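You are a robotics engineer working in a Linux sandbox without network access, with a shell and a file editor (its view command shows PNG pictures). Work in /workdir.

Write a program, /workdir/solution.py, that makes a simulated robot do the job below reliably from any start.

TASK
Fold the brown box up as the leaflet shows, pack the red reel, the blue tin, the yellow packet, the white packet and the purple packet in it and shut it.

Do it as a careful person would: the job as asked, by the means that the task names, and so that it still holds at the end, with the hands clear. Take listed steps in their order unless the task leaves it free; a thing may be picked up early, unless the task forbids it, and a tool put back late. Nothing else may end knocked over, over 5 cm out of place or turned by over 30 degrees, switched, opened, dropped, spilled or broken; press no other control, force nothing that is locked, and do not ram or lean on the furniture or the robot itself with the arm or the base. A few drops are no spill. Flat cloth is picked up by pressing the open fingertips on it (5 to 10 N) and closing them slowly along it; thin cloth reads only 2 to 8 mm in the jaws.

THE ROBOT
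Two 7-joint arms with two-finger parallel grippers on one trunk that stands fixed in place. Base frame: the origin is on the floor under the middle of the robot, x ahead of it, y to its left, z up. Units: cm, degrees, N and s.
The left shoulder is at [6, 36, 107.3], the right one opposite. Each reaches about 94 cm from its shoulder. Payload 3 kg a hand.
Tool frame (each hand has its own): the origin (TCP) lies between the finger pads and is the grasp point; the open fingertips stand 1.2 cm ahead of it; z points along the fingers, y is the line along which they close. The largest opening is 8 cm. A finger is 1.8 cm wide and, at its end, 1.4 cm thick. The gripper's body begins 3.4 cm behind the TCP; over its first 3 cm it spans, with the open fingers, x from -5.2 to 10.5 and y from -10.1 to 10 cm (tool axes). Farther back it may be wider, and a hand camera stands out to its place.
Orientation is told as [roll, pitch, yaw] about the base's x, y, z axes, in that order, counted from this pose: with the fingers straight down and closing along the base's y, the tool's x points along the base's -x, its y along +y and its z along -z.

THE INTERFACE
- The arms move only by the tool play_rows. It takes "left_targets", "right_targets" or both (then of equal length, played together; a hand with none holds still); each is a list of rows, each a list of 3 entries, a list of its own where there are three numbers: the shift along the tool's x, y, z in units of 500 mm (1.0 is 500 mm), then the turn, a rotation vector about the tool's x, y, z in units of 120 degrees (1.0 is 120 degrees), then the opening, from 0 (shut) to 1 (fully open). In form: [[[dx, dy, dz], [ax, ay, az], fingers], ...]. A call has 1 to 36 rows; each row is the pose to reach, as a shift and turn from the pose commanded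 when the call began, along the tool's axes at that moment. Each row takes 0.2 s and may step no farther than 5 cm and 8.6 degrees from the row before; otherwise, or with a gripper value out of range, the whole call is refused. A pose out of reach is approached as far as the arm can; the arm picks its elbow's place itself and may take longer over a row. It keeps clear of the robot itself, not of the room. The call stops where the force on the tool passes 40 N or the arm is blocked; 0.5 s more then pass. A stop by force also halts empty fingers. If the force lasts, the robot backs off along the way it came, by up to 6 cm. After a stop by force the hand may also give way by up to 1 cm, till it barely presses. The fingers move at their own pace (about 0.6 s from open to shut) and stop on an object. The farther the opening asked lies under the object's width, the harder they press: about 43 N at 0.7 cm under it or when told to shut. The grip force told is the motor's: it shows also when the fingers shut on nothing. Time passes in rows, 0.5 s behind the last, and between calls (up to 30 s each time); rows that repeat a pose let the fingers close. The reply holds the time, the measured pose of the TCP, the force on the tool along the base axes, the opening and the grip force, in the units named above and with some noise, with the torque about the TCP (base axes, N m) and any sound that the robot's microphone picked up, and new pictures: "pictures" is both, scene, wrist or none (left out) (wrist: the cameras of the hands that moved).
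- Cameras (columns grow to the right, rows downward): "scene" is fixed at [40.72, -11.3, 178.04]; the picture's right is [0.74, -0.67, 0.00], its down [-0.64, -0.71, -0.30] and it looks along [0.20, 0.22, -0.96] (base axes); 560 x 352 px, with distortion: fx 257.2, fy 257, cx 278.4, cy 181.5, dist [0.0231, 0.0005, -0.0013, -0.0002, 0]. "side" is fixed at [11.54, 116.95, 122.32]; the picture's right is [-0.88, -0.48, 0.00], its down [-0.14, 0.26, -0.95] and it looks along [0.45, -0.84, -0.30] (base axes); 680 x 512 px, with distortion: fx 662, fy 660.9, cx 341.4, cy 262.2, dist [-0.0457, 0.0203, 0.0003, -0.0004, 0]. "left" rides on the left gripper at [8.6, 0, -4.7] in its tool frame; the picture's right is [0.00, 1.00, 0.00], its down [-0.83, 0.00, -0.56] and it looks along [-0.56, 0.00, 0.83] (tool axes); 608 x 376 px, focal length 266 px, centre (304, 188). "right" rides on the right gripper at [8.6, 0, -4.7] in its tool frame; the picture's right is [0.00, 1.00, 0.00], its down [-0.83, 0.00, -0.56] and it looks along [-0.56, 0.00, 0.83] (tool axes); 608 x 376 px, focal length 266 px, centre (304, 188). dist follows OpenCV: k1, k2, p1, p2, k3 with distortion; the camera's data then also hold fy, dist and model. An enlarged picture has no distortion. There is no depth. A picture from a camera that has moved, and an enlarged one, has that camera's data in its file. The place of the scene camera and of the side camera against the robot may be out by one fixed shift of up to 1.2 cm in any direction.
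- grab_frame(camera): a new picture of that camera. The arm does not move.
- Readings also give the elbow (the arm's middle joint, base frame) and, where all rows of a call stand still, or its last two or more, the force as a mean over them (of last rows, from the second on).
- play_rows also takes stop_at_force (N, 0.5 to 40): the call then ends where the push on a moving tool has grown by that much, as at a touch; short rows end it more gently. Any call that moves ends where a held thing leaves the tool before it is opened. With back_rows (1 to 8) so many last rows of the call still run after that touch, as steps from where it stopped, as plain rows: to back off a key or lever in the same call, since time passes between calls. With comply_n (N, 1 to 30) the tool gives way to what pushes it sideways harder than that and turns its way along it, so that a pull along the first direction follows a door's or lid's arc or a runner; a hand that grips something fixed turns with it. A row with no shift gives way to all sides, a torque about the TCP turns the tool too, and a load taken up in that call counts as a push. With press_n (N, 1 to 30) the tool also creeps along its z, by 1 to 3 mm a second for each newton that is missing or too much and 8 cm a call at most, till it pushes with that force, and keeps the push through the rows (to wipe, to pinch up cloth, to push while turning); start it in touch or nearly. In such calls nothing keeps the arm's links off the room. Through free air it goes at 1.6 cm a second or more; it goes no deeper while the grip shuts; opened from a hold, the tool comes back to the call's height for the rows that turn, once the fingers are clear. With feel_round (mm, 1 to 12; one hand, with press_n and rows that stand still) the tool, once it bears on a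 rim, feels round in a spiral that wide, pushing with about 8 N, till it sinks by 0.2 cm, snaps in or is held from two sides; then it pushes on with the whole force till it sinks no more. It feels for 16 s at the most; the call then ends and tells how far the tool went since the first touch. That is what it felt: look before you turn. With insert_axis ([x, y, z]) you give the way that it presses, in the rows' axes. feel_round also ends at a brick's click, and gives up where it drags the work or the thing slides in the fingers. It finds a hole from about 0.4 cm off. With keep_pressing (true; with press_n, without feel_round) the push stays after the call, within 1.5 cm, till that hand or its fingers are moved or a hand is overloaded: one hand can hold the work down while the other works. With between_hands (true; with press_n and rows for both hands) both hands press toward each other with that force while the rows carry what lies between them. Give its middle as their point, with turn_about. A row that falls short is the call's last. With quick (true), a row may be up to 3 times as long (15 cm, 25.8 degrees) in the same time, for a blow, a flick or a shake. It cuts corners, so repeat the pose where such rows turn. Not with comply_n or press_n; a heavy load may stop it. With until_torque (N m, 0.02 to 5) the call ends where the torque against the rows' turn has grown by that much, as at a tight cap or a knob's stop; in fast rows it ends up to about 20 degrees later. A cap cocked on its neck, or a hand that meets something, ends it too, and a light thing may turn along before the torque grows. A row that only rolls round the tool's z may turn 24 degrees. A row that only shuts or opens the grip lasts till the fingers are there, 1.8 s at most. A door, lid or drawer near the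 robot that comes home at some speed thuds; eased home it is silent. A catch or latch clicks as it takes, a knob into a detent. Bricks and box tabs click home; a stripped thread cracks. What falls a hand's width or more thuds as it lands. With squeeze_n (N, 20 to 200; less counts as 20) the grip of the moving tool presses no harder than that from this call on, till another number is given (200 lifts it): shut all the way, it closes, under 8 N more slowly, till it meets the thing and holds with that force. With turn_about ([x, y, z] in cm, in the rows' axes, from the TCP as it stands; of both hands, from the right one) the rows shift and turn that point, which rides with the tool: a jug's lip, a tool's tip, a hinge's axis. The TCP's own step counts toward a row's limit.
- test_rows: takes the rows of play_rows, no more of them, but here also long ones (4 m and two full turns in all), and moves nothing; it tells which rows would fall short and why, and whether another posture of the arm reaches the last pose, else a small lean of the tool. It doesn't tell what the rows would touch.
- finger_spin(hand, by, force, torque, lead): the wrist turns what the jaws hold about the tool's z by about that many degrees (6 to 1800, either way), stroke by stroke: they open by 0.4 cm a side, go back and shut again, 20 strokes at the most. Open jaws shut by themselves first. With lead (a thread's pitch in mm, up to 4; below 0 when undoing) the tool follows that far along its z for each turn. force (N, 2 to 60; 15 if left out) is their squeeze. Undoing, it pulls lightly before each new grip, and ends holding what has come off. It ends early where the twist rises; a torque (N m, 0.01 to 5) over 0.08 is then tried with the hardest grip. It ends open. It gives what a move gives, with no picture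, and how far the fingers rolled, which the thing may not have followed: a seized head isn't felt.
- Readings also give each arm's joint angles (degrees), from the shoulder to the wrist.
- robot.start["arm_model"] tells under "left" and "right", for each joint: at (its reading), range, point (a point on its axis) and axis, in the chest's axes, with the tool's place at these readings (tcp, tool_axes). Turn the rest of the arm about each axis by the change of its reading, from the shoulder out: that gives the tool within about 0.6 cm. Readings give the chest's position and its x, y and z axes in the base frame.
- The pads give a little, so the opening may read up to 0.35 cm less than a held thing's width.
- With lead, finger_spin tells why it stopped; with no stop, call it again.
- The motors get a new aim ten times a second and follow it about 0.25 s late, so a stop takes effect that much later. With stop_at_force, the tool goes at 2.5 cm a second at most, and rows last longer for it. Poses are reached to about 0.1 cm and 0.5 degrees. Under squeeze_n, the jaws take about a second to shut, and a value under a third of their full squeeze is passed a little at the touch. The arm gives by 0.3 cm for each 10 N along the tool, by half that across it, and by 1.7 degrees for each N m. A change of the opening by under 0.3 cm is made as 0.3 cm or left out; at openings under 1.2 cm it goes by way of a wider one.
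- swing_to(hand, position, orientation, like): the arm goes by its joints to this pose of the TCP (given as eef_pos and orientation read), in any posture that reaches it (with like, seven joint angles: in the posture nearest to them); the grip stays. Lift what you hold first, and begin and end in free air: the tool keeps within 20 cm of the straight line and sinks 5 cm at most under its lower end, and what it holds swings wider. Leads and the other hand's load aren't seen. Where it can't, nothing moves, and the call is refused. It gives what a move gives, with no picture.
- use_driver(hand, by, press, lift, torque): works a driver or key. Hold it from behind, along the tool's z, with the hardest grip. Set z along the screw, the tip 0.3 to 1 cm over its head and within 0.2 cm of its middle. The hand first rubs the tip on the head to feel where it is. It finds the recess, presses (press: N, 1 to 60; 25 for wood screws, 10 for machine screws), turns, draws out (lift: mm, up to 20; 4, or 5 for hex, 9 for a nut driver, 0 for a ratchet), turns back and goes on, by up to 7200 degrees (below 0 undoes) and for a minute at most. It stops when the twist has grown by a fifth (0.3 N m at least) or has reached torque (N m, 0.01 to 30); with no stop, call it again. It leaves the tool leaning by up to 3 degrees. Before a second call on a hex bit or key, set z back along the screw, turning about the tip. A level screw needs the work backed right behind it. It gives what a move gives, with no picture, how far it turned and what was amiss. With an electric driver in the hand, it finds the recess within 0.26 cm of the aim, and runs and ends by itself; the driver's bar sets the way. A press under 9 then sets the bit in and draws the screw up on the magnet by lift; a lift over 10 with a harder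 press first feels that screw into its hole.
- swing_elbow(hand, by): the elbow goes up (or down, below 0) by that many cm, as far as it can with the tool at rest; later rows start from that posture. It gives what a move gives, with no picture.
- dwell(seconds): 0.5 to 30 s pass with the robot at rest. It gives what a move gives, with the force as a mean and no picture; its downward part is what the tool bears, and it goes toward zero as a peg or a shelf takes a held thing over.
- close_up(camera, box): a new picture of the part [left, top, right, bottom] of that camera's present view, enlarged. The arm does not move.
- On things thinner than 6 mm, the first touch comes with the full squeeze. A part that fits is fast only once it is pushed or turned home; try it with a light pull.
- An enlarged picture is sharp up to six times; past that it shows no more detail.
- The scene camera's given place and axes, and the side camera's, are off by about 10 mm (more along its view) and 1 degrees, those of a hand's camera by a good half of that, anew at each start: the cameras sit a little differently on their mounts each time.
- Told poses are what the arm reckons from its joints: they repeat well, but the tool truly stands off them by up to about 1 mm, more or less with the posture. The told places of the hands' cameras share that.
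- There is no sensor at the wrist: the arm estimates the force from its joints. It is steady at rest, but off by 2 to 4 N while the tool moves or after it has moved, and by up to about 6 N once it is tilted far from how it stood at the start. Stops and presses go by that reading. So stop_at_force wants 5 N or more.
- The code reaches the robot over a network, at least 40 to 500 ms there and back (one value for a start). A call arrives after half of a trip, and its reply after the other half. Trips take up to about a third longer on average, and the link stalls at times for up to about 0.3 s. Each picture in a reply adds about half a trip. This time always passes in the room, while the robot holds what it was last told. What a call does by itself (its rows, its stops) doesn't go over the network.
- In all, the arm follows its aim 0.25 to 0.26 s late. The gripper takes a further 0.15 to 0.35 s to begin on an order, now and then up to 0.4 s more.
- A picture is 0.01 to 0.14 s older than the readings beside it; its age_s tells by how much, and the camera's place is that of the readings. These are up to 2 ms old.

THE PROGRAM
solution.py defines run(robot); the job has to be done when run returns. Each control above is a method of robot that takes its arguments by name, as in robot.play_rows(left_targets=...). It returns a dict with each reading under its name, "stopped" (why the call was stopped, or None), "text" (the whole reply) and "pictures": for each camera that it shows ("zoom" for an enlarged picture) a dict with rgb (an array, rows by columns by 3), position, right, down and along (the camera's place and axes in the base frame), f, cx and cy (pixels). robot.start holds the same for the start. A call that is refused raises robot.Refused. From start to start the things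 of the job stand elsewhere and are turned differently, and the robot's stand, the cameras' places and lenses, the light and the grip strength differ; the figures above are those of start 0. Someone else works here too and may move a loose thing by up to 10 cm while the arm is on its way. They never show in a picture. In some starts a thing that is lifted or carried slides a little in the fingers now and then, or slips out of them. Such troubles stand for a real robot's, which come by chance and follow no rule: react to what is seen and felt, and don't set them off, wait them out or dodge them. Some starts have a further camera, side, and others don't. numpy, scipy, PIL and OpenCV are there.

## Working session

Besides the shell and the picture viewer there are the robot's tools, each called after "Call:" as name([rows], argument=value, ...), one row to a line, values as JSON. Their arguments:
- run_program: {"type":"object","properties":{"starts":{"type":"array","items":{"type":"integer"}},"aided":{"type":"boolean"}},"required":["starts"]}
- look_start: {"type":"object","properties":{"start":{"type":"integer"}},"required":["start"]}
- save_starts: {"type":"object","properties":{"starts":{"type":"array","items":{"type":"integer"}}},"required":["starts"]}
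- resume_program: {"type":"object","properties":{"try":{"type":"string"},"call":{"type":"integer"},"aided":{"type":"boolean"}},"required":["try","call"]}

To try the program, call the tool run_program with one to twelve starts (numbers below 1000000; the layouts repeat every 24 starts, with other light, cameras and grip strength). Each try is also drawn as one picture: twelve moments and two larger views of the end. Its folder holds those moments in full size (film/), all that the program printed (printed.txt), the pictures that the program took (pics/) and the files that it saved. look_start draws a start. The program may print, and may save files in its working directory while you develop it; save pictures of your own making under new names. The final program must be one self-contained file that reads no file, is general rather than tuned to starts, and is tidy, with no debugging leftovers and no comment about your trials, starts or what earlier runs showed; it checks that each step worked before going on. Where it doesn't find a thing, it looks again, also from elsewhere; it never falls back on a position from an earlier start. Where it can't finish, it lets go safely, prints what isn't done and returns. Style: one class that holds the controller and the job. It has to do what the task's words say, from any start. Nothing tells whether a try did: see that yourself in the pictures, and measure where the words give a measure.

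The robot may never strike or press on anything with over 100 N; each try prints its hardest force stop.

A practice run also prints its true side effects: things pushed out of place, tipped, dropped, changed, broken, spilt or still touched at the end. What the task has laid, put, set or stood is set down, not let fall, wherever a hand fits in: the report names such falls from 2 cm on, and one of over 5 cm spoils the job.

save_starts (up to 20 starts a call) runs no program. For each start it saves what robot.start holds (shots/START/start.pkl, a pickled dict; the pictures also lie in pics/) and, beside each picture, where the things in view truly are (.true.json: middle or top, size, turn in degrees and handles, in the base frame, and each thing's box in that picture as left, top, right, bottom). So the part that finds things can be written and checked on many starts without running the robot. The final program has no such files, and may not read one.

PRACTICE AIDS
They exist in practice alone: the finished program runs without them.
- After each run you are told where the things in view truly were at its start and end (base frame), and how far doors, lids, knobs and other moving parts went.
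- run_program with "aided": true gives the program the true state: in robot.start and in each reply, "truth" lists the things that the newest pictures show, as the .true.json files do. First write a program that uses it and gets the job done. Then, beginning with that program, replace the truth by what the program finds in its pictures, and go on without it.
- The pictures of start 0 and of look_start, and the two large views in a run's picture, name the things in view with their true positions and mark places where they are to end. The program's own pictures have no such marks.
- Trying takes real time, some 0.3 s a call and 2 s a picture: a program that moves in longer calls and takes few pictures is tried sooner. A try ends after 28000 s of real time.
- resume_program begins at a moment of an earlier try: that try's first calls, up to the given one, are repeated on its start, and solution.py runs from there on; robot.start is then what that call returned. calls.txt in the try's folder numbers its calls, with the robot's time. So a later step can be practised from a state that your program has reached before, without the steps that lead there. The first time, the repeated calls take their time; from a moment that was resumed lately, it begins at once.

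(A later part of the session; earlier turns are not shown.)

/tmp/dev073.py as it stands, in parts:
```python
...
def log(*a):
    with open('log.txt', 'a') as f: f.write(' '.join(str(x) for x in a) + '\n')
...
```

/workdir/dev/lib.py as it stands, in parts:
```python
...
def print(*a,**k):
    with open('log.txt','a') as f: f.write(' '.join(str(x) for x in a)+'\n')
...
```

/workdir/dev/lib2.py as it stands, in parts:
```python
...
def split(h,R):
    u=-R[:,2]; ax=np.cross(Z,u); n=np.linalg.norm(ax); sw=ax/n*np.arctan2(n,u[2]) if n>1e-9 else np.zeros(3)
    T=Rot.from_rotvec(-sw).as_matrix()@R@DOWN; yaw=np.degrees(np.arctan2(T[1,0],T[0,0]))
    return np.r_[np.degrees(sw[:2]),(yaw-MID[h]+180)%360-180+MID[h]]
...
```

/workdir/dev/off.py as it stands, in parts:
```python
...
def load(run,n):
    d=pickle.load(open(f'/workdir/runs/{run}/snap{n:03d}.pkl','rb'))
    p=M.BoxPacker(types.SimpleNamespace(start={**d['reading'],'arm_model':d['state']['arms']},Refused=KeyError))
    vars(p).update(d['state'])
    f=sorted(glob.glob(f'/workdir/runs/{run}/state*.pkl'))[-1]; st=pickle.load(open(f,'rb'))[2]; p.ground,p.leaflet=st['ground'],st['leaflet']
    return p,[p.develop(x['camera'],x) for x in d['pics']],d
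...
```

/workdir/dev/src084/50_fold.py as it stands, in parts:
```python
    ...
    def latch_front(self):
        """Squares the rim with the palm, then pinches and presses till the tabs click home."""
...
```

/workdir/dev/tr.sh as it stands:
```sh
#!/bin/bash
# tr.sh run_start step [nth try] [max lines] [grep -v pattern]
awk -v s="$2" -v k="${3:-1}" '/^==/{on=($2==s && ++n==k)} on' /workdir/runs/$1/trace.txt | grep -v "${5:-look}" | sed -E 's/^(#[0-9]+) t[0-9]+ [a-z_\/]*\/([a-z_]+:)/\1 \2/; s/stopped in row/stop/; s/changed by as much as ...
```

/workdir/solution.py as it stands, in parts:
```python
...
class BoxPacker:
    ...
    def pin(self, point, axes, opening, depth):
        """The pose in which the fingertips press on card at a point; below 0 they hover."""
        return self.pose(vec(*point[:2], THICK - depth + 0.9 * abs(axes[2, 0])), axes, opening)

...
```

```bash
cd /workdir && sed -n '/def raise_back/,$p' dev/src/50_fold.py; W=170 dev/tr.sh 087_start203 20 1 30
```

```text
    def raise_back(self, _):
        """Lifts the lid by its flap till the back wall stands upright."""
        hinge = vec(self.overhang(33) + 3.1, 8.65, THICK / 2)

        def behind(angle, radius, lean=62, depth=0):
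            axes = aim(Y, lean)
            point = hinge + radius * raised(Y, angle) + THICK / 2 * raised(Y, angle - 90)
            return self.pose(point + depth * axes[:, 2], axes, 0, TOE)

        ready = behind(0, 28.8, 35, 1.5)
        self.travel(left=self.pose((0, -8.32, 7), aim(X), 3), right=self.above(ready, 4))
        self.go("left", self.pose((0, -8.32, 1.6), aim(X)), step=0.8)
        self.go("left", self.pose((0, -8.3, 0.3), aim(X)), step=0.15, hold=1)
        self.grip("left", 0)
        self.go("right", ready, behind(0, 26.5, 35, 1.5), behind(2, 26, 37, 1.5),
                behind(5, 26, 47, 1.7), behind(8, 26, 57, 1.8), behind(12, 26, 62, 2),
                step=0.8, hold=1)
        self.go("right", *(behind(a, 24.3) for a in sweep(12, 102)), step=1.3, hold=1)
        self.wait(5)
        self.go("right", *(behind(a, 24.3) for a in sweep(102, 40)), behind(30, 31, 35), step=1.5)
        self.grip("left", 4)
        self.lift("left")

    def shut(self, _):
        """Lowers the lid with one hand; the other backs the front wall and tucks the flap in.

        The back wall comes upright before the lid bends, or the wings would catch on the ears.
        """
        def on_lid(wall, lid, radius, gap=0):
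            hinge = vec(0, 8.65, THICK / 2) + 5.3 * raised(Y, wall)
            point = (hinge + radius * raised(Y, wall + lid)
                     + (THICK / 2 + gap) * raised(Y, wall + lid - 90))
            lean = np.interp(wall + lid, (75, 95, 134, 176), (60, 42, 42, 0))
            return self.pose(point, aim(Y, lean), 6, TOE)

        def in_front(y, height, at=TOE):
            return self.pose((0, y, height), aim(-Y, 35), 5, at)

        def beneath(y, height=5.5, lean=42):
            return self.pose((0, y, height), aim(Y, lean), 6, TOE)

        bent = 30 if self.angles["lid"] > 15 else 0
        self.travel(left=in_front(-10.5, 5), right=beneath(31))
        self.go("left", in_front(-8.8, 5), step=0.4)
        self.go("right", beneath(25), beneath(19.5, 8.4, 60), on_lid(58 - bent / 3, bent, 4.5),
                step=1.2)
        self.go("right", *(on_lid(wall, bent, 4.5) for wall in sweep(58, 90)), on_lid(90, 30, 4.4),
                on_lid(90, 42, 4.6), on_lid(90, 55, 5.3), step=0.5)
        self.go("right", on_lid(90, 68, 6), step=0.4, hold=1)
        self.go("left", in_front(-13, 5.5), in_front(-13, 15), in_front(-8.8, 15), step=1.5)
        self.go("left", in_front(-9.8, 10.2), in_front(-8.8, 9.2), in_front(-6.8, 9.2), step=0.5,
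                hold=1)
        self.move({"left": [in_front(-7, 7.1)], "right": [on_lid(90, 79, 6.2)]}, step=0.3, hold=2)
        self.go("left", in_front(-11, 9), step=0.6)
        self.go("right", on_lid(90, 84, 6.3), on_lid(90, 90, 6.6), on_lid(90, 90, 7, -0.4),
                step=0.3, hold=2)
        self.go("left", in_front(-6.7, 9, HEEL), in_front(-6.7, 5.0, HEEL), step=0.4, hold=2)
        self.wait(6)
        self.lift("left", "right", height=14, step=1)
== 20 shut the box
#529 t1317 travel:326 L(0.0,-11.2,25.0) F0,1,-1 w5.0 e53 R(0.1,31.7,11.0) F-1,0,-1 w6.1 e77 
#530 swing:387 R(-0.0,31.7,11.1) F0,0,0 w6.1 e31 
#531 t1323 travel:333 L(0.0,-11.2,4.5) F-1,2,-1 w5.0 e44 R(0.0,31.7,4.9) F0,-1,0 w6.1 e35 
#532 t1324 shut:1260 L(-0.0,-9.6,4.4) F0,1,-2 w5.0 e43 
#533 t1328 shut:1261 R(-0.0,14.6,7.6) F0,5,0 w6.1 e57 B49.2,6.8,78.1,-177,27 Li=2 LiFl=168
#534 t1333 shut:1263 R(-0.5,9.8,9.1) F1,2,-2 w6.1 e35 B49.5,7.7,78.2,-178,28 BaWa=90 Li=0 LiFl=172 WaTo=88 ! stop 20 (right hand): passed its limit at 46 N 
#538 grip:1451 L(-0.3,-10.5,4.6) F-1,1,-2 w8.0 e45 B49.4,7.8,78.1,-178,27 
#539 lift:1452 L(-0.4,-10.4,11.0) F-2,2,-2 w8.0 e47 B49.4,7.7,80.7,-178,42 Li=12
#540 grip:1451 R(-0.4,9.6,9.2) F-1,1,-2 w8.0 e36 
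#541 lift:1452 R(-0.4,9.7,11.1) F-2,3,-3 w8.0 e34 B49.4,7.6,81.7,-178,37 Li=8
#542 t1342 park:727 L(-0.4,-14.4,27.5) F0,2,0 w8.0 e52 R(-0.1,14.4,27.6) F2,-1,5 w8.0 e21 B49.6,-4.1,83.3,173,79 BaWa=-2 lBaEa=89 Li=-14 rBaEa=88 ! heard: thud | stop 9 (
```

View /workdir/runs/087_start203/film.png

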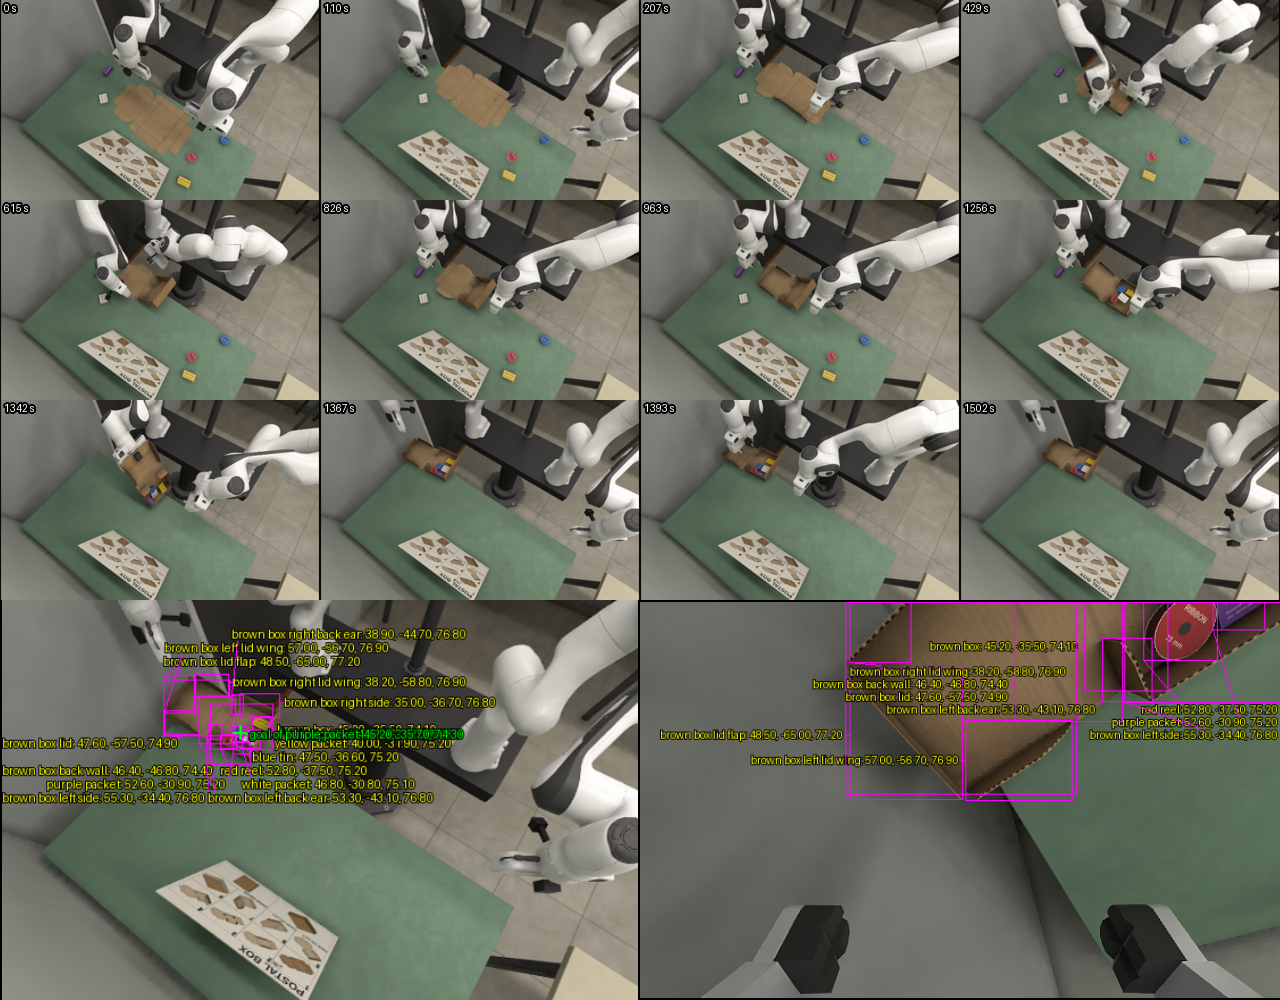

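```bash
cd /workdir && cat > dev/preshut.py <<'E'
import glob,pickle,sys,numpy as np
for d in sorted(glob.glob('runs/08[2347]_start*')+[g for a in sys.argv[1:] for g in glob.glob(f'runs/{a}_start*')]):
    last=None
    for f in sorted(glob.glob(d+'/snap*.pkl'))[::-1]:
        s=pickle.load(open(f,'rb'))
        if s['step']=='check the packing': last=s;break
    if not last: continue
    T=last['T']; g=lambda n:T.get('brown box '+n,{}).get('now')
    print(d[5:],f[-11:-4],'back',g('back wall'),'lid',g('lid'),'flap',g('lid flap'),'model',{k:round(float(v)) for k,v in last['state']['angles'].items() if k in('back','lid','flap')})
E
python3 dev/preshut.py; W=150 dev/tr.sh 087_start203 10 1 22; W=150 dev/tr.sh 087_start203 10 2 12
```

```text
== 10 fold the far wing
#230 park:727 L(4.4,-56.2,27.3) F-1,2,0 w8.0 e28 BaWa=39
#231 travel:326 R(-0.1,-8.3,24.8) F-2,1,-1 w4.0 e-26 
#232 swing:387 R(-0.0,-8.3,24.8) F-3,-2,-2 w4.0 e29 
#233 travel:333 R(-0.0,-8.3,8.0) F-1,-1,-1 w4.0 e33 
#234 t573 rock:875 R(-0.0,-8.3,2.4) F-1,0,-1 w4.0 e32 
#235 t577 rock:876 R(-0.0,-8.3,2.4) F-1,0,-1 w0.9 e32 B50.6,1.5,74.2,178,0 
#236 t581 rock:883 R(0.0,-2.3,13.2) F-2,1,-1 w0.9 e49 B50.0,-0.5,79.9,180,42 
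#237 grip:884 R(0.0,-2.3,13.2) F-1,1,-1 w4.0 e49 B50.0,-0.1,79.5,180,38 
#238 t585 rock:885 R(-0.0,1.5,17.4) F-1,-1,-1 w4.0 e53 
#245 travel:326 L(16.7,21.0,25.0) F-1,2,0 w0.0 e-13 R(-11.4,26.0,24.8) F-2,-1,-1 w3.1 e52 
#246 swing:387 L(16.6,21.0,25.0) F0,2,-1 w0.0 e28 
#247 travel:333 L(16.7,21.1,3.1) F0,3,-1 w0.0 e39 R(-11.3,26.0,1.1) F-1,0,0 w3.1 e53 
#248 bend_far:1049 R(-11.4,26.1,0.6) F-2,0,6 w3.1 e53 B50.0,-0.2,79.6,180,39 lLiWi=0 ! stop 13 (right hand): passed its limit at 40 N 
#252 grip:1451 L(16.7,21.1,3.1) F-1,3,-1 w3.0 e39 
#253 lift:1452 L(16.7,21.1,11.1) F0,0,-2 w3.0 e35 
#254 grip:1451 R(-11.4,26.1,0.6) F-2,0,1 w6.1 e53 B49.8,0.2,79.5,-179,38 
#255 lift:1452 R(-11.5,26.1,10.8) F-3,0,0 w6.2 e52 B49.8,0.3,79.5,-179,38 
#256 t632 park:727 L(2.4,-55.4,27.3) F-1,1,1 w7.8 e48 R(1.7,59.5,27.2) F-1,0,-1 w7.9 e20 
#257 t633 park:727 L(2.3,-56.1,27.3) F-1,1,0 w7.8 e48 R(1.8,59.8,27.3) F-1,1,-2 w7.9 e20 
== 10 fold the far wing
#263 travel:326 L(16.7,21.0,25.1) F1,2,-2 w0.0 e40 R(-11.3,26.0,24.7) F-2,0,-2 w3.0 e46 
#264 travel:333 L(16.6,21.0,3.0) F1,2,0 w0.0 e47 R(-11.4,26.0,1.1) F-3,0,-1 w3.0 e48 
#265 bend_far:1049 R(-11.4,26.0,0.5) F10,7,34 w3.0 e48 B49.8,0.2,79.5,-179,38 
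#266 bend_far:1050 L(16.7,21.0,2.3) F-1,2,-2 w0.0 e46  ! stop 2 (right hand): passed its limit at 40 N 
#270 grip:1451 L(16.7,20.9,2.3) F0,1,-2 w3.0 e47 B49.9,0.2,79.5,-179,38 
#271 lift:1452 L(16.7,21.0,11.1) F-1,3,-1 w3.0 e44 
#272 grip:1451 R(-11.4,26.0,0.6) F-3,1,0 w6.0 e47 B49.6,0.7,79.4,-179,37 BaWa=38
#273 lift:1452 R(-11.5,26.0,10.7) F-2,-1,-1 w6.0 e46 
#274 t678 park:727 L(1.6,-55.0,27.4) F-1,2,0 w7.9 e60 R(2.1,59.9,27.2) F-2,0,-1 w8.0 e19 
#275 t678 park:727 L(1.4,-55.7,27.3) F-1,2,1 w7.9 e59 R(2.3,60.1,27.2) F-1,-1,-1 w8.0 e19 
#276 swing:387 L(1.5,-55.8,27.2) F-1,2,0 w7.9 e32 
```

```bash
cd /workdir && sed -n '1,119p' dev/src/50_fold.py
```

```text
    # ---------------------------------------------------------------- folding

    def pin(self, point, axes, opening, depth):
        """The pose in which the fingertips press on card at a point; below 0 they hover."""
        return self.pose(vec(*point[:2], THICK - depth + 0.9 * abs(axes[2, 0])), axes, opening)

    def ramp(self, hinge, out, opening, radius, angle, gap=None, roll=0):
        """The pose in which slanted fingers bear a panel from below, at that angle.

        Behind a panel on the far side the hand starts more upright, to stay within reach.
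        """
        lean = np.interp(angle, (40, 125), (10, 35)) if out[0] < 0 else 35
        camera = -X if out[0] else out
        edge = -0.9 * (camera @ out)
        if angle > 145:
            edge, radius = -edge, radius - 1.8 + min(1, (angle - 145) / 12)
        if gap is None:
            gap = 0.8 * np.tan(np.radians(np.clip(90 - lean - angle, 0, 55)))
        point = hinge + radius * raised(out, angle) + (THICK / 2 + gap) * raised(out, angle - 90)
        return self.pose(point, aim(camera, lean, out) @ turn(X, roll), opening, (edge, 0, 1.2))

    def bend_far(self, name):
        """Starts the crease of a far panel: it is pinned down while the blank is tipped up."""
        half, width, y, roll = (10.15, 5.3, 1, 0) if "side" in name else (9.7, 4.5, 22, -18)
        pin = partial(self.pin, (-half - 1.7, y + 4), aim(-X, 10), 3)
        ramp = partial(self.ramp, vec(-half, y - 1, THICK / 2), X, 0, roll=roll)
        radius = 2 * half + width - 0.8
        ready = ramp(radius + 2.5, 0, 1.4)
        self.travel(left=self.above(ready, 4), right=pin(-0.7))
        self.go("right", pin(1.3), step=PRESSING, hold=1)
        self.go("left", ready, ramp(radius, 0, 1.4), *(ramp(radius, a) for a in sweep(0, 40)),
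                step=1.5)
        with suppress(RuntimeError):
            self.go("left", *(ramp(radius, a) for a in sweep(40, 60)), step=1.5, hold=1)
        self.wait(4)
        self.go("left", *(ramp(radius, a) for a in sweep(56, 25)), step=1.8)
        self.move({"left": [*(ramp(radius, a) for a in (20, 15, 10, 5, 0)), ramp(radius, 0, 1.6)],
                   "right": [pin(1.3)] * 2 + [pin(0.9), pin(0.6), pin(0.4)]}, step=1.2)
        self.go("right", pin(-2), step=0.4)
        self.move({"left": [ready, self.above(ready)], "right": [self.above(pin(0))]})
        self.angles[name] = 25
        self.look()
        self.lay_out(name)

    def crease(self, name, hinge, width, top, opening, pin):
        """Bends a panel to `top` and holds it there, as card springs about halfway back.

        One hand pins the blank down. The other comes from below, beyond the table's edge,
        or from behind where the panel already stands up a little.
        """
        out = PANELS[name][2]
        push, hold = ("left", "right") if out[0] > 0 else ("right", "left")
        if out[0] < 0 and self.angles.get(name, 0) < 30:
            self.bend_far(name)
        ramp, radius = partial(self.ramp, vec(*hinge, THICK / 2), out, opening), width - 0.8
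        start = max(self.angles.get(name, 0) - 10, 28 if out[0] < 0 else 0)
        under = ramp(radius, start, None if start else 1.4)
        ready = (under[0] + (1.5 if start else 2.5) * self.box_axes() @ out, *under[1:])
        self.travel(**{push: self.above(ready, 4), hold: pin(-0.7)})
        self.go(hold, pin(0.95), step=PRESSING, hold=1)
        self.go(push, ready, under, *(ramp(radius, a) for a in sweep(start, top - 24)), step=0.7)
        self.go(push, *(ramp(radius, a) for a in sweep(top - 24, top)), step=0.3, hold=1)
        if top > 160:
            self.go(push, (2 * self.goal[push][0] - self.measured(push)[0], None, None), hold=2)
        self.wait(5)
        loose = top / 2 - 5
        self.go(push, *(ramp(radius, a) for a in sweep(top, loose)), step=1.2)
        clear = ramp(radius + 2.5, loose)
        self.move({push: [clear, self.above(clear)], hold: [pin(-0.7), self.above(pin(0))]})

    def fold_side(self, name):
        out = PANELS[name][2]
        self.crease(name, (10.15 * out[0], -5 * min(out[0], 0)), 5.3, 156, 3,
                    partial(self.pin, (-1.85 - 2.65 * out[0], 1), aim(-out, 8), 8))

    def fold_wing(self, name):
        out = PANELS[name][2]
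        self.crease(name, (9.7 * out[0], 23.8), 4.5, 162, 4,
                    partial(self.pin, (-0.5 - 1.5 * out[0], 22), aim(-out, 12), 4))

    def fold_flap(self, name):
        self.crease(name, (self.overhang(33) + 3, 30.25), 4.55, 135, 0,
                    partial(self.pin, (0.5, 21.6), aim(level(224), 12), 2))

    def fold_ear(self, name):
        """Swings an ear inward with one finger, then pinches it against its side wall."""
        parent, _, along, _ = PANELS[name]
        out, wall = PANELS[parent][2], self.angles[parent]
        push, hold, top = ("left", "right", 144) if "front" in name else ("right", "left", 160)
        up, inward = raised(out, wall), raised(out, wall + 90)
        hinge = 10.15 * out + 8.31 * along + THICK / 2 * Z
        side = np.sign(aim(along)[:, 1] @ inward)

        def behind(angle, opening=None, height=3.5, gap=0):
            lean, lever = (np.interp(angle, (0, 75), ends) for ends in ((14, 25), (4.4, 3.4)))
            axes = turn(np.cross(Z, out), 90 - wall) @ aim(along, lean)
            point = (hinge + height * up + lever * (cos(angle) * along + sin(angle) * inward)
                     + (THICK / 2 + gap) * (sin(angle) * along - cos(angle) * inward))
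            opening = opening or np.interp(angle, (0, 60), (1.5, 4.5))
            face = opening / 2 + FINGER * np.clip((100 - angle) / 20, 0, 1)
            return self.pose(point, axes, opening, (-0.9, side * face, 1.2))

        def pinched(angle):
            return behind(angle, 3.4 * sin(angle) + THICK / 2 * (1 + abs(cos(angle))))

        pin = partial(self.pin, -7 * along, aim(X * HANDS[hold], -8), 8)
        ready = behind(-18, gap=1.8)
        self.travel(**{push: self.above(ready, 9), hold: pin(-0.5)})
        self.go(hold, pin(0.7), step=PRESSING, hold=1)
        self.go(push, ready, step=0.8)
        self.go(push, *map(behind, (0, 15, 30, 45, 60, 75, 90, 102)), step=0.9)
        for angle in range(112, top, 16):
            self.go(push, pinched(angle), step=0.4, hold=1)
        self.go(push, pinched(top), step=0.3, hold=3)
        self.wait(4.5)
        self.go(push, pinched(top - 20), pinched(112), step=0.4, hold=1)
        self.go(push, behind(102), behind(85), behind(65), behind(65, height=7), step=1.2)
        self.move({push: [self.above(self.goal[push])], hold: [pin(-0.7), self.above(pin(0))]})
```

```bash
cd /workdir && ls runs/087_start203 | head -30 | tr '\n' ' '; cat > dev/preshut.py <<'E'
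import glob,re,sys
for d in sorted(g for a in sys.argv[1:] for g in glob.glob(f'runs/{a}_start*')):
    t=open(d+'/log.txt').read()
    if '== 20' not in t: continue
    def at(step,k):
        m=re.findall(r' '+k+r'=(-?\d+)',t[:t.index(f'== {step} ')]); return m[-1] if m else '?'
    tilt=re.findall(r'\] -?[\d.]+ (\d+) ',t[t.index('== 10 '):t.index('== 13 ')])
    print(d[5:],'back',[at(s,'BaWa') for s in(10,11,12,13,14,20)],'lid',at(20,'Li'),'flap',at(20,'LiFl'),'tilt',tilt[:1],tilt[-1:])
E
python3 dev/preshut.py 083 084 087 | tr -d "'"; sed -n '/def stances/,/def search_item\|def look_around/p' dev/src/30_vision.py | head -90
```

```text
calls.txt film film.png log.txt pics printed.txt snap001.pkl snap002.pkl snap003.pkl snap004.pkl snap005.pkl snap006.pkl snap007.pkl snap008.pkl snap009.pkl snap010.pkl snap011.pkl snap012.pkl snap013.pkl snap014.pkl snap015.pkl snap016.pkl snap017.pkl snap018.pkl snap019.pkl snap020.pkl snap021.pkl snap022.pkl snap023.pkl snap024.pkl 083_start116 back [2, 38, 38, 38, 38, 35] lid -0 flap 74 tilt [38] [37]
083_start117 back [2, 38, 38, 38, 38, 36] lid -1 flap 80 tilt [39] [37]
083_start118 back [2, 38, 38, 38, 36, 36] lid -0 flap 80 tilt [38] [37]
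083_start119 back [1, 38, 38, 38, 38, 36] lid -0 flap 78 tilt [38] [38]
083_start120 back [2, 38, 38, 38, 38, 36] lid -1 flap 86 tilt [39] [37]
083_start121 back [2, 38, 38, 38, 38, 36] lid -1 flap 83 tilt [39] [37]
083_start122 back [1, 38, 38, 38, 38, 36] lid -0 flap 79 tilt [39] [38]
083_start123 back [2, 38, 38, 38, 38, 36] lid -1 flap 79 tilt [38] [37]
083_start124 back [2, 38, 38, 38, 38, 36] lid -1 flap 78 tilt [38] [37]
083_start125 back [2, 38, 38, 38, 30, 30] lid -2 flap 79 tilt [38] [37]
083_start126 back [1, 38, 38, 38, 38, 36] lid -0 flap 78 tilt [39] [37]
083_start127 back [2, 38, 38, 38, 38, 36] lid -1 flap 78 tilt [38] [37]
084_start124 back [2, 38, 38, 38, 38, 36] lid -1 flap 78 tilt [38] [37]
084_start125 back [2, 38, 38, 38, 38, 36] lid -0 flap 79 tilt [39] [38]
084_start128 back [2, 38, 38, 38, 38, 36] lid -0 flap 78 tilt [38] [37]
084_start129 back [2, 38, 38, 38, 38, 36] lid -0 flap 78 tilt [38] [37]
084_start130 back [2, 37, 37, 37, 37, 36] lid -0 flap 78 tilt [38] [37]
084_start131 back [1, 38, 38, 38, 38, 36] lid -0 flap 78 tilt [38] [37]
084_start132 back [1, 38, 38, 38, 38, 36] lid -0 flap 78 tilt [39] [37]
084_start133 back [1, 38, 38, 38, 38, 36] lid -0 flap 79 tilt [39] [38]
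087_start201 back [2, 38, 38, 38, 38, 36] lid -1 flap 78 tilt [38] [37]
087_start203 back [2, 37, 37, 37, 37, 29] lid -2 flap 79 tilt [38] [36]
087_start205 back [2, 38, 38, 38, 38, 35] lid -1 flap 79 tilt [38] [37]
087_start213 back [1, 38, 38, 38, 38, 36] lid -1 flap 78 tilt [39] [37]
087_start216 back [2, 38, 38, 38, 38, 36] lid -0 flap 79 tilt [38] [37]
087_start218 back [1, 38, 38, 38, 38, 36] lid -1 flap 79 tilt [38] [37]
087_start220 back [2, 38, 38, 38, 38, 36] lid -1 flap 78 tilt [38] [37]
087_start221 back [2, 38, 38, 38, 38, 35] lid -0 flap 79 tilt [38] [37]
```

```bash
cd /workdir && for r in 087_start203 083_start125; do echo $r; sed -n '/^== 13/,/^== 20/p' runs/$r/trace.txt | grep "BaWa" | sed -E 's/ t[0-9]+ / /' | cut -c1-170; done; W=130 dev/tr.sh 083_start125 20 1 8; sed -n '/def measure(/,/^    def [a-l,n-z]/p' dev/src/30_vision.py; sed -n '/def stances/,/^    def [a-k,m-r,t-z]/p' dev/src/*.py
```

```text
087_start203
#399 bring/put:1392 L(-4.1,-1.7,7.4) F-2,1,-0 w5.1 e41 BaWa=36
#482 bring/stow/slide:1001 R(-19.1,26.7,2.8) F-1,-2,-1 w0.0 e30 B49.1,3.8,74.1,-177,0 BaWa=29 Li=-2
083_start125
#337 lay_out/rock/park:727 L(4.7,-52.8,27.0) F-2,1,-1 w7.8 e29 BaWa=30
== 20 shut the box
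#454 t1209 travel:326 L(-0.0,-11.2,25.0) F-1,0,-1 w5.0 e54 R(-0.0,31.7,11.0) F2,0,-2 w6.1 e64 
#455 swing:387 R(0.0,31.7,11.1) F2,0,-4 w6.1 e31 
#456 t1215 travel:333 L(0.0,-11.2,4.5) F-1,1,1 w5.0 e47 R(-0.0,31.6,4.9) F2,0,-2 w6.1 e35 
#457 t1216 shut:1249 L(0.0,-9.5,4.5) F-2,0,0 w5.0 e46 
#458 t1222 shut:1254 R(-0.0,10.6,9.6) F2,2,-3 w6.1 e38 B50.3,2.1,74.1,180,0 BaWa=59 Li=48 WaTo=92
#459 t1226 shut:1256 R(-0.1,5.2,8.2) F1,1,-1 w6.1 e25 B50.4,2.1,74.1,180,0 BaWa=85 Li=62
#460 t1227 shut:1258 R(-0.0,3.9,7.6) F1,1,-1 w6.1 e11 B50.4,2.1,74.1,179,0 BaWa=91 Li=67
    def measure(self, name, pictures, most):
        """The angle at which a panel agrees best with the card and the edges in the pictures."""
        _, hinge, out, outline = PANELS[name]
        free = (np.array(outline) - hinge) @ out[:2] > 0.5
        edges = np.flatnonzero(free | np.roll(free, -1))
        pictures = [picture for picture in pictures if picture["camera"] in HANDS]

        def score(angle):
            bodies = solids({**self.angles, name: angle})
            corners = bodies[name].reshape(2, -1, 3).mean(axis=0)
            area, contrast = 0, []
            for picture in pictures:
                mask = self.silhouette(picture, [self.to_base(c) for c in bodies.values()])
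                area += np.nansum(mask * (picture["card"] - 0.5))
                for ends in zip(corners[edges], np.roll(corners, -1, axis=0)[edges]):
                    count = int(3 * np.linalg.norm(ends[1] - ends[0])) + 2
                    pixels = self.project(picture, self.to_base(np.linspace(*ends, count)))
                    normal = unit((pixels[-1] - pixels[0] + 1e-6)[::-1] * (1, -1))
                    rays = pixels[:, None] + np.arange(-2, 3)[:, None] * normal
                    slope = np.nan_to_num(self.sample(picture["slope"], rays)) @ normal
                    contrast.extend(np.minimum(np.abs(slope).max(axis=1) / 0.03, 1))
            return area / 400 + np.mean(contrast)

        return max(range(0, most, 4), key=score)

    def search_box(self, pictures, guess):
    def stances(self):
        """The hinge angles for each way the box may lie: on its floor, or tilted onto its lid.

        Without the flat flap's edge in view, a change of tilt can't be told from a shift.
        """
        if "floor" not in self.angles:
            return [self.angles]
        tilts = [self.angles["back"]] if "flap" in self.angles else np.arange(32, 49, 0.5)
        return [{**self.angles, "floor": 0},
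                *({**self.angles, "floor": tilt, "back": tilt} for tilt in tilts)]

    def look(self):
        """Takes the hands to either end of the box, and finds the box again in their pictures."""
        guess, known, stances = self.box, (self.box, self.angles), self.stances()
        for _ in range(2):
            middle = self.to_base(MIDDLE, guess)
            self.travel(**{hand: (middle + (2, 23 * side, 22), aim(side * Y), 8)
                           for hand, side in HANDS.items()})
            pictures, fits = self.snap("scene", *HANDS), []
            for rough in (guess, self.search_box(pictures, guess)):
                for self.angles in stances:
                    self.box = rough
                    fits.append((self.fit_box(pictures, self.trusted()), self.box, self.angles))
            support, self.box, self.angles = max(fits, key=lambda fit: fit[0])
            if support > 60:
                return pictures
            self.box, self.angles = known
            self.park(*HANDS)
            guess = self.search_box(self.snap("scene", *HANDS), self.box)
        raise RuntimeError("the box can't be made out")

    def trusted(self):
```

```bash
cd /workdir && cat dev/src/60_pack.py
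```

```text
    # ---------------------------------------------------------------- packing

    def span(self, name):
        """The thing's size between the fingers."""
        return ITEMS[name][1 if SLOTS[name][1] is Y else 2]

    def spot(self, name):
        """A thing's x and y in the box frame."""
        return self.to_box(vec(*self.items[name][:2], 0))[:2]

    def inside(self, name):
        """Whether a thing lies between the box's walls."""
        return np.all(np.abs(self.spot(name)) < (10, 8.6))

    def packed(self, name):
        """Whether a thing lies in the box, clear of where the wings and the flap go."""
        grid = self.grid(-16, 16, -16, 16, 0.1)
        points = self.to_base(np.dstack([grid, np.zeros(grid.shape[:2])]))[..., :2]
        under = grid[self.covers(name, self.items[name], points)]
        return self.inside(name) and np.all((under > (-9.1, -7.35)) & (under < (9.1, 8.1)))

    def look_inside(self, name):
        """Finds the box again, and looks into it from above; tells whether the thing is there."""
        self.look()
        self.go("left", self.pose((0, 2, 20), aim(-Y, -10), 8))
        pictures = self.snap("left")
        for other in set(self.items) - {name}:
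            if self.inside(other):
                self.refine_item(other, pictures, 4, THICK)
        self.items[name] = self.box.copy()
        return self.refine_item(name, pictures, 10, THICK)

    def grasp(self, name, hand, place):
        """The pose in which the hand holds a thing that lies on the table or in the box."""
        natural, inside = 180 - 50 * HANDS[hand], self.inside(name)
        if ITEMS[name][4]:
            cameras = [self.box[2] - 90] if inside else natural + np.arange(-75, 76, 15)
        else:
            camera = place[2] + (90 if SLOTS[name][1] is Y else 0)
            cameras = [natural + wrap(camera - natural, 180)]
        others = [self.items[other][:2] for other in self.items if other != name]

        def crowding(camera):
            fingers = [place[:2] + 4.5 * level(camera + k)[:2] for k in (90, -90)]
            gap = min((np.linalg.norm(f - o) for f in fingers for o in others), default=9)
            return abs(camera - natural) + 100 * max(7 - gap, 0)

        height = self.table + 0.85 + TIP[2] + THICK * inside
        return (vec(*place[:2], height), aim(level(min(cameras, key=crowding))),
                min(self.span(name) + (1 if inside else 2.4), 8))

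    def fingers_fit(self, name):
        """Whether there is room for the fingers round a thing where it lies in the box."""
        position, axes, opening = self.grasp(name, "left", self.items[name])

        def corners(thickness):
            return position + [(x, side * (opening / 2 + thickness), 0)
                               for x in (-0.9, 0.9) for side in (1, -1)] @ axes.T

        return (np.all(np.abs(self.to_box(corners(1.8))[:, :2]) < (10, 7.9))
                and not any(self.covers(other, self.items[other], corners(FINGER)[:, :2]).any()
                            for other in set(self.items) - {name}))

    def settle(self, name):
        """Feels if a thing that fell into the box lies flat, and tells if it can be gripped.

        If not, a fingertip draws it toward its slot, or topples it toward the middle. The box may
        come along, so the stroke is too short to take it over the table's edge.
        """
        start = self.spot(name)
        self.travel(left=self.pose((*start, 9), aim(-Y), 0))
        self.go("left", self.pose((*start, 1.8), aim(-Y)), step=0.2, stop_at_force=7)
        top = self.to_box(self.goal["left"][0])[2] - TIP[2]
        ready = top < 2.6 and self.fingers_fit(name)
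        if not ready:
            stroke = 1.3 * (SLOTS[name][0] - start) if top < 4.5 else 4 * np.sign(-start)
            end = start + np.clip(stroke, -4, (self.overhang(0) - 2, 4))
            self.go("left", self.pose((*end, top - 0.15), aim(-Y)), step=0.3, hold=1,
                    stop_at_force=20)
        self.lift("left", height=10)
        return ready

    def pick(self, name, hand):
        inside = self.inside(name)
        if not inside and not self.home_in(name, hand, partial(self.grasp, name, hand)):
            raise RuntimeError(f"the {name} isn't where it was")
        pose = self.grasp(name, hand, self.items[name])
        self.go(hand, self.above(pose, 10), self.above(pose, 7.5 if inside else 4))
        if self.go(hand, pose, step=0.3, stop_at_force=8):
            raise RuntimeError(f"something is in the way of the {name}")
        self.go(hand, (None, None, 0), hold=7, squeeze_n=20)
        self.carrying = hand
        self.lift(hand, height=4.8, step=1)
        self.check_grip(name, hand)

    def check_grip(self, name, hand):
        if abs(self.reading[f"{hand}_width"] - self.span(name) + 0.1) > 0.6:
            self.carrying = hand if self.reading[f"{hand}_width"] > 1 else None
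            raise RuntimeError(f"the {name} isn't in the fingers")

    def put(self, name, hand):
        """Carries a thing low, round the lid and over a wall, and sets it down in its slot."""
        slot, closing, shift = SLOTS[name]
        axes, lane = aim(HANDS[hand] * (X if closing is Y else -Y)), aim(-X)
        entry, low, high = np.minimum(slot, (-2, -1.7)), 3.6, 7.5
        x, y, _ = self.to_box(self.goal[hand][0])
        if y > 4 and not self.inside(name):
            way = [self.pose(point, lane) for point in ((min(x, -10), max(y, 30), low),
                                                        (-17.5, 26, high), (-17.5, 4, high))]
            way += [self.pose((-14.5, entry[1], high), axes)]
        elif y < -24:
            way = [self.pose((np.clip(x, -12, -2), -22, low), axes),
                   self.pose((entry[0], -15, high), axes)]
        else:
            way = [self.above(self.goal[hand], high + TIP[2])]
        self.go(hand, *way, self.pose((*entry, high), axes), step=2.5)
        self.check_grip(name, hand)
        self.go(hand, self.pose((*entry, low), axes), self.pose((*slot, low), axes), step=1.2)
        self.check_grip(name, hand)
        x, y = slot
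        self.go(hand, self.pose((x, y, 1.9), axes), self.pose((x + shift, y, 1.9), axes),
                self.pose((x + shift, y, THICK + 0.8), axes), step=0.3, stop_at_force=6)
        self.carrying = None
        self.grip(hand, self.span(name) + 0.7)
        self.lift(hand, step=1.5)

    def bring(self, name):
        """Slides a thing to where it can be gripped, and puts it into its slot if it can be."""
        if not self.inside(name):
            self.stow(name, np.zeros(self.grid(cell=1).shape[:2], bool))
        hand = self.hand_for(name)
        self.park(*(set(HANDS) - {hand}))
        if self.inside(name) and not self.settle(name):
            return False
        self.pick(name, hand)
        self.put(name, hand)
        return True

    def pack(self, name):
        """Packs a thing. If it gets away, it is looked for and fetched again."""
        if self.unfinished == name and not self.look_inside(name):
            self.search_item(name)
        self.unfinished = name
        for _ in range(6):
            try:
                set_down = self.bring(name)
            except RuntimeError:
                self.withdraw()
                set_down = False
            if not self.look_inside(name):
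                self.search_item(name)
            elif set_down and self.packed(name):
                return
        if not self.packed(name):
            raise RuntimeError(f"the {name} isn't in the box")

    def check_packing(self):
        """Packs again what has been pushed out of its place."""
        for name in SLOTS:
            if not self.packed(name):
                self.unfinished = name
                self.pack(name)
```

```bash
cd /workdir && cat > dev/pins.py <<'E'
import glob,re,sys,numpy as np,collections
D=collections.defaultdict(list); S=collections.Counter(); n=0
for d in sorted(g for a in sys.argv[1:] for g in glob.glob(f'runs/{a}_start*')):
    src=open(d+'/solution.py').read().split('\n'); n+=1
    for l in open(d+'/trace.txt'):
        if l.startswith('=='): step=l.split()[1]; continue
        m=re.search(r'([a-z_]+):(\d+) ',l); code=src[int(m[2])-1].strip()
        if 'passed its limit' in l: S[(step if int(step)<14 else 'pack',m[1],code[:70],re.search(r'\((\w+) hand',l)[1])]+=1
        if ('pin(' in code or 'press' in m[1]) and 'PRESSING' in code:
            f=re.search(r',(-?[\d.]+)\) F(-?\d+),(-?\d+),(-?\d+)',l); D[(int(step),m[1],code[14:34])].append((float(f[1]),np.linalg.norm([int(f[i]) for i in(2,3,4)]) if 'limit' not in l else 40))
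for k,v in sorted(D.items()):
    v=np.array(v); print(k,len(v),'z %.2f'%v[:,0].mean(),'F',np.percentile(v[:,1],(0,10,50,90,100)).round())
print(n,'runs')
for k,c in S.most_common(): print(c,*k)
E
python3 dev/pins.py 083 084 087; sed -n '/    def slide(/,$p' dev/src/40_layout.py
```

```text
(2, 'bend_far', '", pin(1.3), step=PR') 28 z 0.40 F [25. 27. 29. 31. 33.]
(2, 'crease', 'pin(0.95), step=PRES') 28 z 0.41 F [20. 21. 25. 28. 31.]
(3, 'crease', 'pin(0.95), step=PRES') 31 z 0.39 F [18. 19. 22. 25. 26.]
(4, 'fold_ear', 'pin(0.7), step=PRESS') 28 z 0.40 F [14. 16. 19. 21. 21.]
(5, 'fold_ear', 'pin(0.7), step=PRESS') 29 z 0.40 F [15. 16. 20. 21. 22.]
(6, 'fold_ear', 'pin(0.7), step=PRESS') 29 z 0.41 F [14. 18. 19. 23. 40.]
(7, 'fold_ear', 'pin(0.7), step=PRESS') 29 z 0.40 F [15. 17. 20. 23. 40.]
(10, 'bend_far', '", pin(1.3), step=PR') 31 z 0.41 F [30. 32. 34. 37. 40.]
(10, 'crease', 'pin(0.95), step=PRES') 28 z 0.44 F [17. 19. 21. 23. 25.]
(11, 'crease', 'pin(0.95), step=PRES') 28 z 0.42 F [23. 25. 28. 29. 33.]
(12, 'crease', 'pin(0.95), step=PRES') 34 z 0.45 F [16. 18. 21. 24. 25.]
28 runs
4 8 latch_front astride(-8.3, 1.6, 3) left
4 pack shut self.go("left", in_front(-6.7, 9, HEEL), in_front(-6.7, 5.0, HEEL), st left
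3 3 crease self.go(push, ready, under, *(ramp(radius, a) for a in sweep(start, to right
2 pack shut self.go("right", on_lid(90, 5, 4.5), on_lid(90, 25, 4.1), on_lid(90, 4 right
2 1 slide self.go(hand, on_top(way[0]), step=PRESSING, hold=1) right
2 10 bend_far self.go("left", ready, ramp(radius, 0, 1.4), *(ramp(radius, a) for a i right
1 13 rock self.go("right", *way, step=1, hold=1) right
1 5 fold_ear self.go(push, pinched(angle), step=0.4, hold=1) left
1 6 fold_ear self.go(hold, pin(0.7), step=PRESSING, hold=1) left
1 10 bend_far self.go("right", pin(1.3), step=PRESSING, hold=1) right
1 pack shut self.go("right", *(on_lid(wall, bent, 4.5) for wall in sweep(58, 90)), right
1 pack park short = self.move(paths, step=4, partly=True) right
1 8 latch_front astride(-7.8, 1.6, 2.1) left
1 7 fold_ear self.go(hold, pin(0.7), step=PRESSING, hold=1) left
    def slide(self, name, hand, plan):
        """Presses a fingertip on a thing and draws it along the planned way, if it is there."""
        def on_top(place, depth=0.25):
            inward = self.shoulder(hand)[:2] - place[:2]
            reach = np.linalg.norm(inward)
            point = vec(*(place[:2] + inward / reach * np.clip(reach - 85, 0, 1.2)), top - depth)
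            axes = aim(-X, lean, vec(*inward, 0))
            return point - axes @ HEEL, axes, 0

        farthest = np.linalg.norm(plan() - self.shoulder(hand)[:2], axis=1).max()
        top, lean = self.table + ITEMS[name][3], np.clip(2.6 * (farthest - 74), 6, 31)
        if not self.home_in(name, hand, on_top):
            expected = self.items[name]
            self.search_item(name)
            if np.linalg.norm((self.items[name] - expected)[:2]) > 2:
                return
            self.park(*HANDS)
            self.travel(10, **{hand: self.above(on_top(self.items[name]), 10)})
        way = plan()
        self.go(hand, self.above(on_top(way[0]), 10))
        if self.go(hand, on_top(way[0], -1), step=0.5, stop_at_force=8):
            top += self.goal[hand][0][2] - on_top(way[0], 0.2)[0][2]
        self.go(hand, on_top(way[0]), step=PRESSING, hold=1)
        self.go(hand, *map(on_top, way), step=0.3, hold=1, stop_at_force=20)
        self.lift(hand, height=10)
        self.items[name][:2] = way[-1]
        if not self.refine_item(name, self.snap(hand), 12):
            self.search_item(name)

    def stow(self, name, taken):
        """Slides a thing out of the taken area, to where it can be picked up."""
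        for _ in range(4):
            if self.under(name, self.handy(name) & ~taken):
                return
            hand = self.hand_for(name)
            self.park(*(set(HANDS) - {hand}))
            self.slide(name, hand, partial(self.way_out, name, taken))
        raise RuntimeError(f"the {name} can't be slid out of the way")
```

```bash
cd /workdir && cmp solution.py dev/good085.py && diff -rq dev/src dev/src084; sed -n '/    def handy(/,/    def slide(/p' dev/src/40_layout.py; sed -n '/    def home_in(/,/^    def [a-g,i-z]/p' dev/src/35_items.py; awk '/^#45[6-9]|^#46[0-3]|^#47[4-9]|^#48[0-9]/' runs/087_start203/trace.txt | sed -E 's/ t[0-9]+ / /' | grep -v "park\|look" | cut -c1-130
```

```text
    def handy(self, name, spare=0):
        """Where on the table a thing can be gripped from above."""
        gaps = self.clearances(name)
        return ((gaps["shoulder"] < 77 - spare) & (gaps["leaflet"] > 10 + spare)
                & (gaps["walls"] > 9 + spare) & (gaps["box"] > 2 + spare)
                & (gaps["others"] > 5 + spare) & (gaps["rim"] > 2 + 2 * spare))

    def way_out(self, name, taken):
        """The shortest way past all else to a handy place outside the taken area."""
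        gaps = self.clearances(name)
        cost = 1 + sum(np.maximum(5.5 - gaps[key], 0) ** 2 for key in ("rim", "box", "others"))
        cost += np.maximum(8 - gaps["leaflet"], 0) + np.maximum(gaps["shoulder"] - 82, 0)
        distance = np.where(self.handy(name, 2.5) & ~ndimage.binary_dilation(taken, iterations=2),
                            0, np.inf)
        plus = ndimage.generate_binary_structure(2, 1)
        for _ in range(80):
            straight = ndimage.minimum_filter(distance, footprint=plus) + cost
            slanted = ndimage.minimum_filter(distance, 3) + 1.4 * cost
            distance = np.minimum.reduce([distance, straight, slanted])
        origin = self.grid()[0, 0]
        cells = [np.round(self.items[name][:2] - origin).astype(int)]
        if np.isinf(distance[tuple(cells[0])]):
            raise RuntimeError(f"there is no room for the {name}")
        while distance[tuple(cells[-1])] > 0:
            row, column = cells[-1]
            near = distance[row - 1:row + 2, column - 1:column + 2]
            cells.append(cells[-1] + np.unravel_index(near.argmin(), near.shape) - 1)
        way = ndimage.uniform_filter1d(np.array(cells, float), 3, axis=0, mode="nearest")
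        return self.items[name][:2] + way - way[0]

    def home_in(self, name, hand, pose):
        """Hovers over a thing till it lies where the hand's camera last saw it."""
        for _ in range(5):
            expected = self.items[name].copy()
            self.travel(10, **{hand: self.above(pose(expected), 10)})
            if not self.refine_item(name, self.snap(hand), 12):
                return False
            if np.linalg.norm((self.items[name] - expected)[:2]) < 1.5:
                return True
        return False

    def slide(self, name, hand, plan):
#456 bring/pick:1364 R(-23.3,30.9,2.8) F-1,-1,0 w7.9 e25 
#457 bring/pick:1365 R(-23.3,31.0,0.9) F-1,-2,-1 w7.9 e26 
#458 bring/pick:1367 R(-23.3,31.0,0.8) F-1,-1,-1 w6.3 e26 
#459 bring/pick/lift:1369 R(-23.3,31.0,3.6) F-0,-2,-2 w6.3 e25 
#460 bring/put:1392 R(-17.4,22.6,7.5) F-1,-2,-1 w5.8 e51  ! stopped in row 36 (right hand): the held thing left the tool
#461 withdraw/withdraw/grip:1451 L(2.5,-56.1,27.2) F-0,-0,1 w7.9 e40 
#462 withdraw/withdraw/lift:1452 L(2.5,-56.1,27.2) F-0,-0,0 w7.9 e40 
#463 withdraw/withdraw/grip:1451 R(-17.4,22.6,7.5) F-1,-1,-1 w1.0 e51 
#477 bring/stow/slide/home_in/travel:326 R(-18.9,26.8,24.8) F-1,-1,0 w0.4 e-22 
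#478 bring/stow/slide/home_in/travel/spread_elbow/swing:387 R(-18.9,26.8,24.8) F-1,-1,-1 w0.0 e27 
#479 bring/stow/slide/home_in/travel:333 R(-18.9,27.0,8.8) F-2,-2,-1 w0.0 e30 
#481 bring/stow/slide:1000 R(-19.2,26.7,8.9) F-1,-1,-0 w0.0 e30 B50.0,2.1,74.1,-179,0 
#482 bring/stow/slide:1001 R(-19.1,26.7,2.8) F-1,-2,-1 w0.0 e30 B49.1,3.8,74.1,-177,0 BaWa=29 Li=-2
#483 bring/stow/slide:1003 R(-19.1,26.7,1.9) F2,1,9 w0.0 e30 
#484 bring/stow/slide:1004 R(-21.5,28.9,1.9) F1,-2,7 w0.0 e31 
#485 bring/stow/slide/lift:1005 R(-21.5,29.0,8.8) F-1,-1,-1 w0.0 e31 
#488 bring/pick/home_in/travel:326 R(-20.6,29.0,8.8) F-2,-0,0 w8.0 e32 
```

```bash
cd /workdir && for f in $(grep -l "latch_front.*passed its limit" runs/08[2347]_start*/trace.txt); do echo $f $(grep -c "latch_front.*passed" $f) $(grep -o "WaTo=[0-9]*" $f | tail -1) $(grep "latch_front" $f | grep -n "passed" | cut -d: -f1); done; sh() { grep "latch_front" runs/$1/trace.txt | sed -E 's/ t[0-9]+ / /; s/[a-z_\/]*latch_front(\/grip)?//; s/ B[0-9.,-]+//; s/ e[0-9-]+//; s/-0([, ])/0\1/g' | cut -c1-130 | head -$2; }; sh 087_start205 14; echo; sh 087_start218 12; sed -n '/    def move(/,/    def go(/p' dev/src/20_motion.py; ls dev/x_*
```

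```text
runs/082_start115/trace.txt 1 WaTo=89 11
runs/083_start116/trace.txt 1 WaTo=89 10
runs/083_start117/trace.txt 1 WaTo=88 17
runs/083_start121/trace.txt 1 WaTo=89 10
runs/083_start125/trace.txt 1 WaTo=92 16
runs/087_start205/trace.txt 1 WaTo=89 1
#226 :1199 L(2.8,-7.7,3.8) F-1,0,1 w2.4  ! stopped in row 7 (left hand): passed its limit at 44 N 
#230 :1200 L(3.2,-7.7,1.8) F-1,-2,7 w2.7 InWa=57
#231 :1201 L(3.1,-7.6,1.0) F4,-3,24 w2.7 InWa=62
#232 :1202 L(3.1,-7.6,1.0) F6,-9,33 w2.8 rFrEa=91
#233 /wait:1203 L(3.1,-7.6,1.0) F6,-8,33 w2.8 R(-10.4,6.1,1.2) F-1,2,2 w0.3 e37 InWa=61
#234 :1204 L(3.3,-7.5,1.5) F0,-3,-2 w2.8 lSi=91 rFrEa=90
#235 :1206 L(3.2,-8.1,1.4) F-2,4,0 w2.3 InWa=74 WaTo=89
#236 :1207 L(3.1,-8.2,1.1) F1,-2,18 w2.2 InWa=76 WaTo=87
#237 :1209 L(3.0,-8.1,1.1) F-1,0,1 w3.0 FrWa=89 InWa=73 lSi=90
#238 :1210 L(3.3,-8.2,1.3) F-1,0,-1 w3.0 
#239 :1211 L(3.2,-8.1,1.0) F8,-5,31 w3.0 InWa=69 WaTo=92
#240 :1212 L(3.2,-8.2,1.5) F1,0,-2 w3.0 InWa=67
#241 :1206 L(3.3,-8.4,1.5) F3,-6,4 w1.3 FrWa=90 InWa=104 rSi=89 WaTo=70
#242 :1207 L(3.2,-8.4,1.2) F8,-7,25 w0.9 InWa=100 WaTo=80 ! heard: click, click

#189 :1199 L(3.1,-7.7,2.1) F2,1,13 w2.3 InWa=60
#190 :1200 L(3.2,-7.6,1.8) F0,3,3 w2.8 InWa=56 WaTo=97
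#191 :1201 L(3.2,-7.6,0.9) F4,1,17 w2.8 InWa=62
#192 :1202 L(3.2,-7.6,0.9) F9,-5,27 w2.8 
#193 /wait:1203 L(3.2,-7.5,0.9) F9,-4,26 w2.8 R(-10.2,6.1,1.3) F1,-1,13 w0.3 e37 
#194 :1204 L(3.3,-7.5,1.6) F1,1,0 w2.9 FrWa=89 InWa=60 lSi=91
#195 :1206 L(3.1,-8.1,1.5) F0,5,1 w2.1 InWa=79 WaTo=86
#196 :1207 L(3.2,-8.1,1.2) F6,2,18 w2.1 lSi=90
#197 :1209 L(3.2,-8.1,1.2) F2,2,1 w3.1 WaTo=81
#198 :1210 L(3.2,-8.2,1.3) F1,4,-1 w3.1 
#199 :1211 L(3.2,-8.1,0.9) F8,0,26 w3.1 InWa=70 WaTo=92
#200 :1212 L(3.2,-8.2,1.6) F1,2,0 w3.1 WaTo=89
    def move(self, paths, step=3.0, hold=0, partly=False, **options):
        """Takes the hands through their waypoints together, and tells if it ended early.

        It may do so at a touch that was asked for, or with `partly` at the end of the arm's reach.
        """
        rows = self.plan_rows(paths, step)
        rows += rows[-1:] * hold
        for first in range(0, len(rows), 36):
            batch = rows[first:first + 36]
            targets = {f"{hand}_targets": [self.relative(hand, row[hand]) for row in batch]
                       for hand in paths}
            reply = self.call("play_rows", **targets, **options)
            self.goal.update(batch[-1])
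            short = "out of reach" in reply["text"] or "robot's body" in reply["text"]
            if not (short or reply["stopped"]):
                continue
            self.take_stand(*(HANDS if "commanded pose" in reply["text"] else paths))
            if "held thing" in reply["text"] and not short:
                if self.carrying:
                    self.carrying = None
                    raise RuntimeError("the thing slipped out of the fingers")
                for hand in paths:
                    self.goal[hand] = (*self.measured(hand), reply[f"{hand}_width"])
                return self.move({hand: [rows[-1][hand]] for hand in paths}, step, hold, **options)
            if not (partly if short else "stop_at_force" in options):
                raise RuntimeError("a pose is out of reach" if short else "a hand was stopped")
            return True
        return False

    def go(self, hand, *poses, **options):
dev/x_abort.py
dev/x_fault.py
dev/x_margin.py
dev/x_retry.py
```

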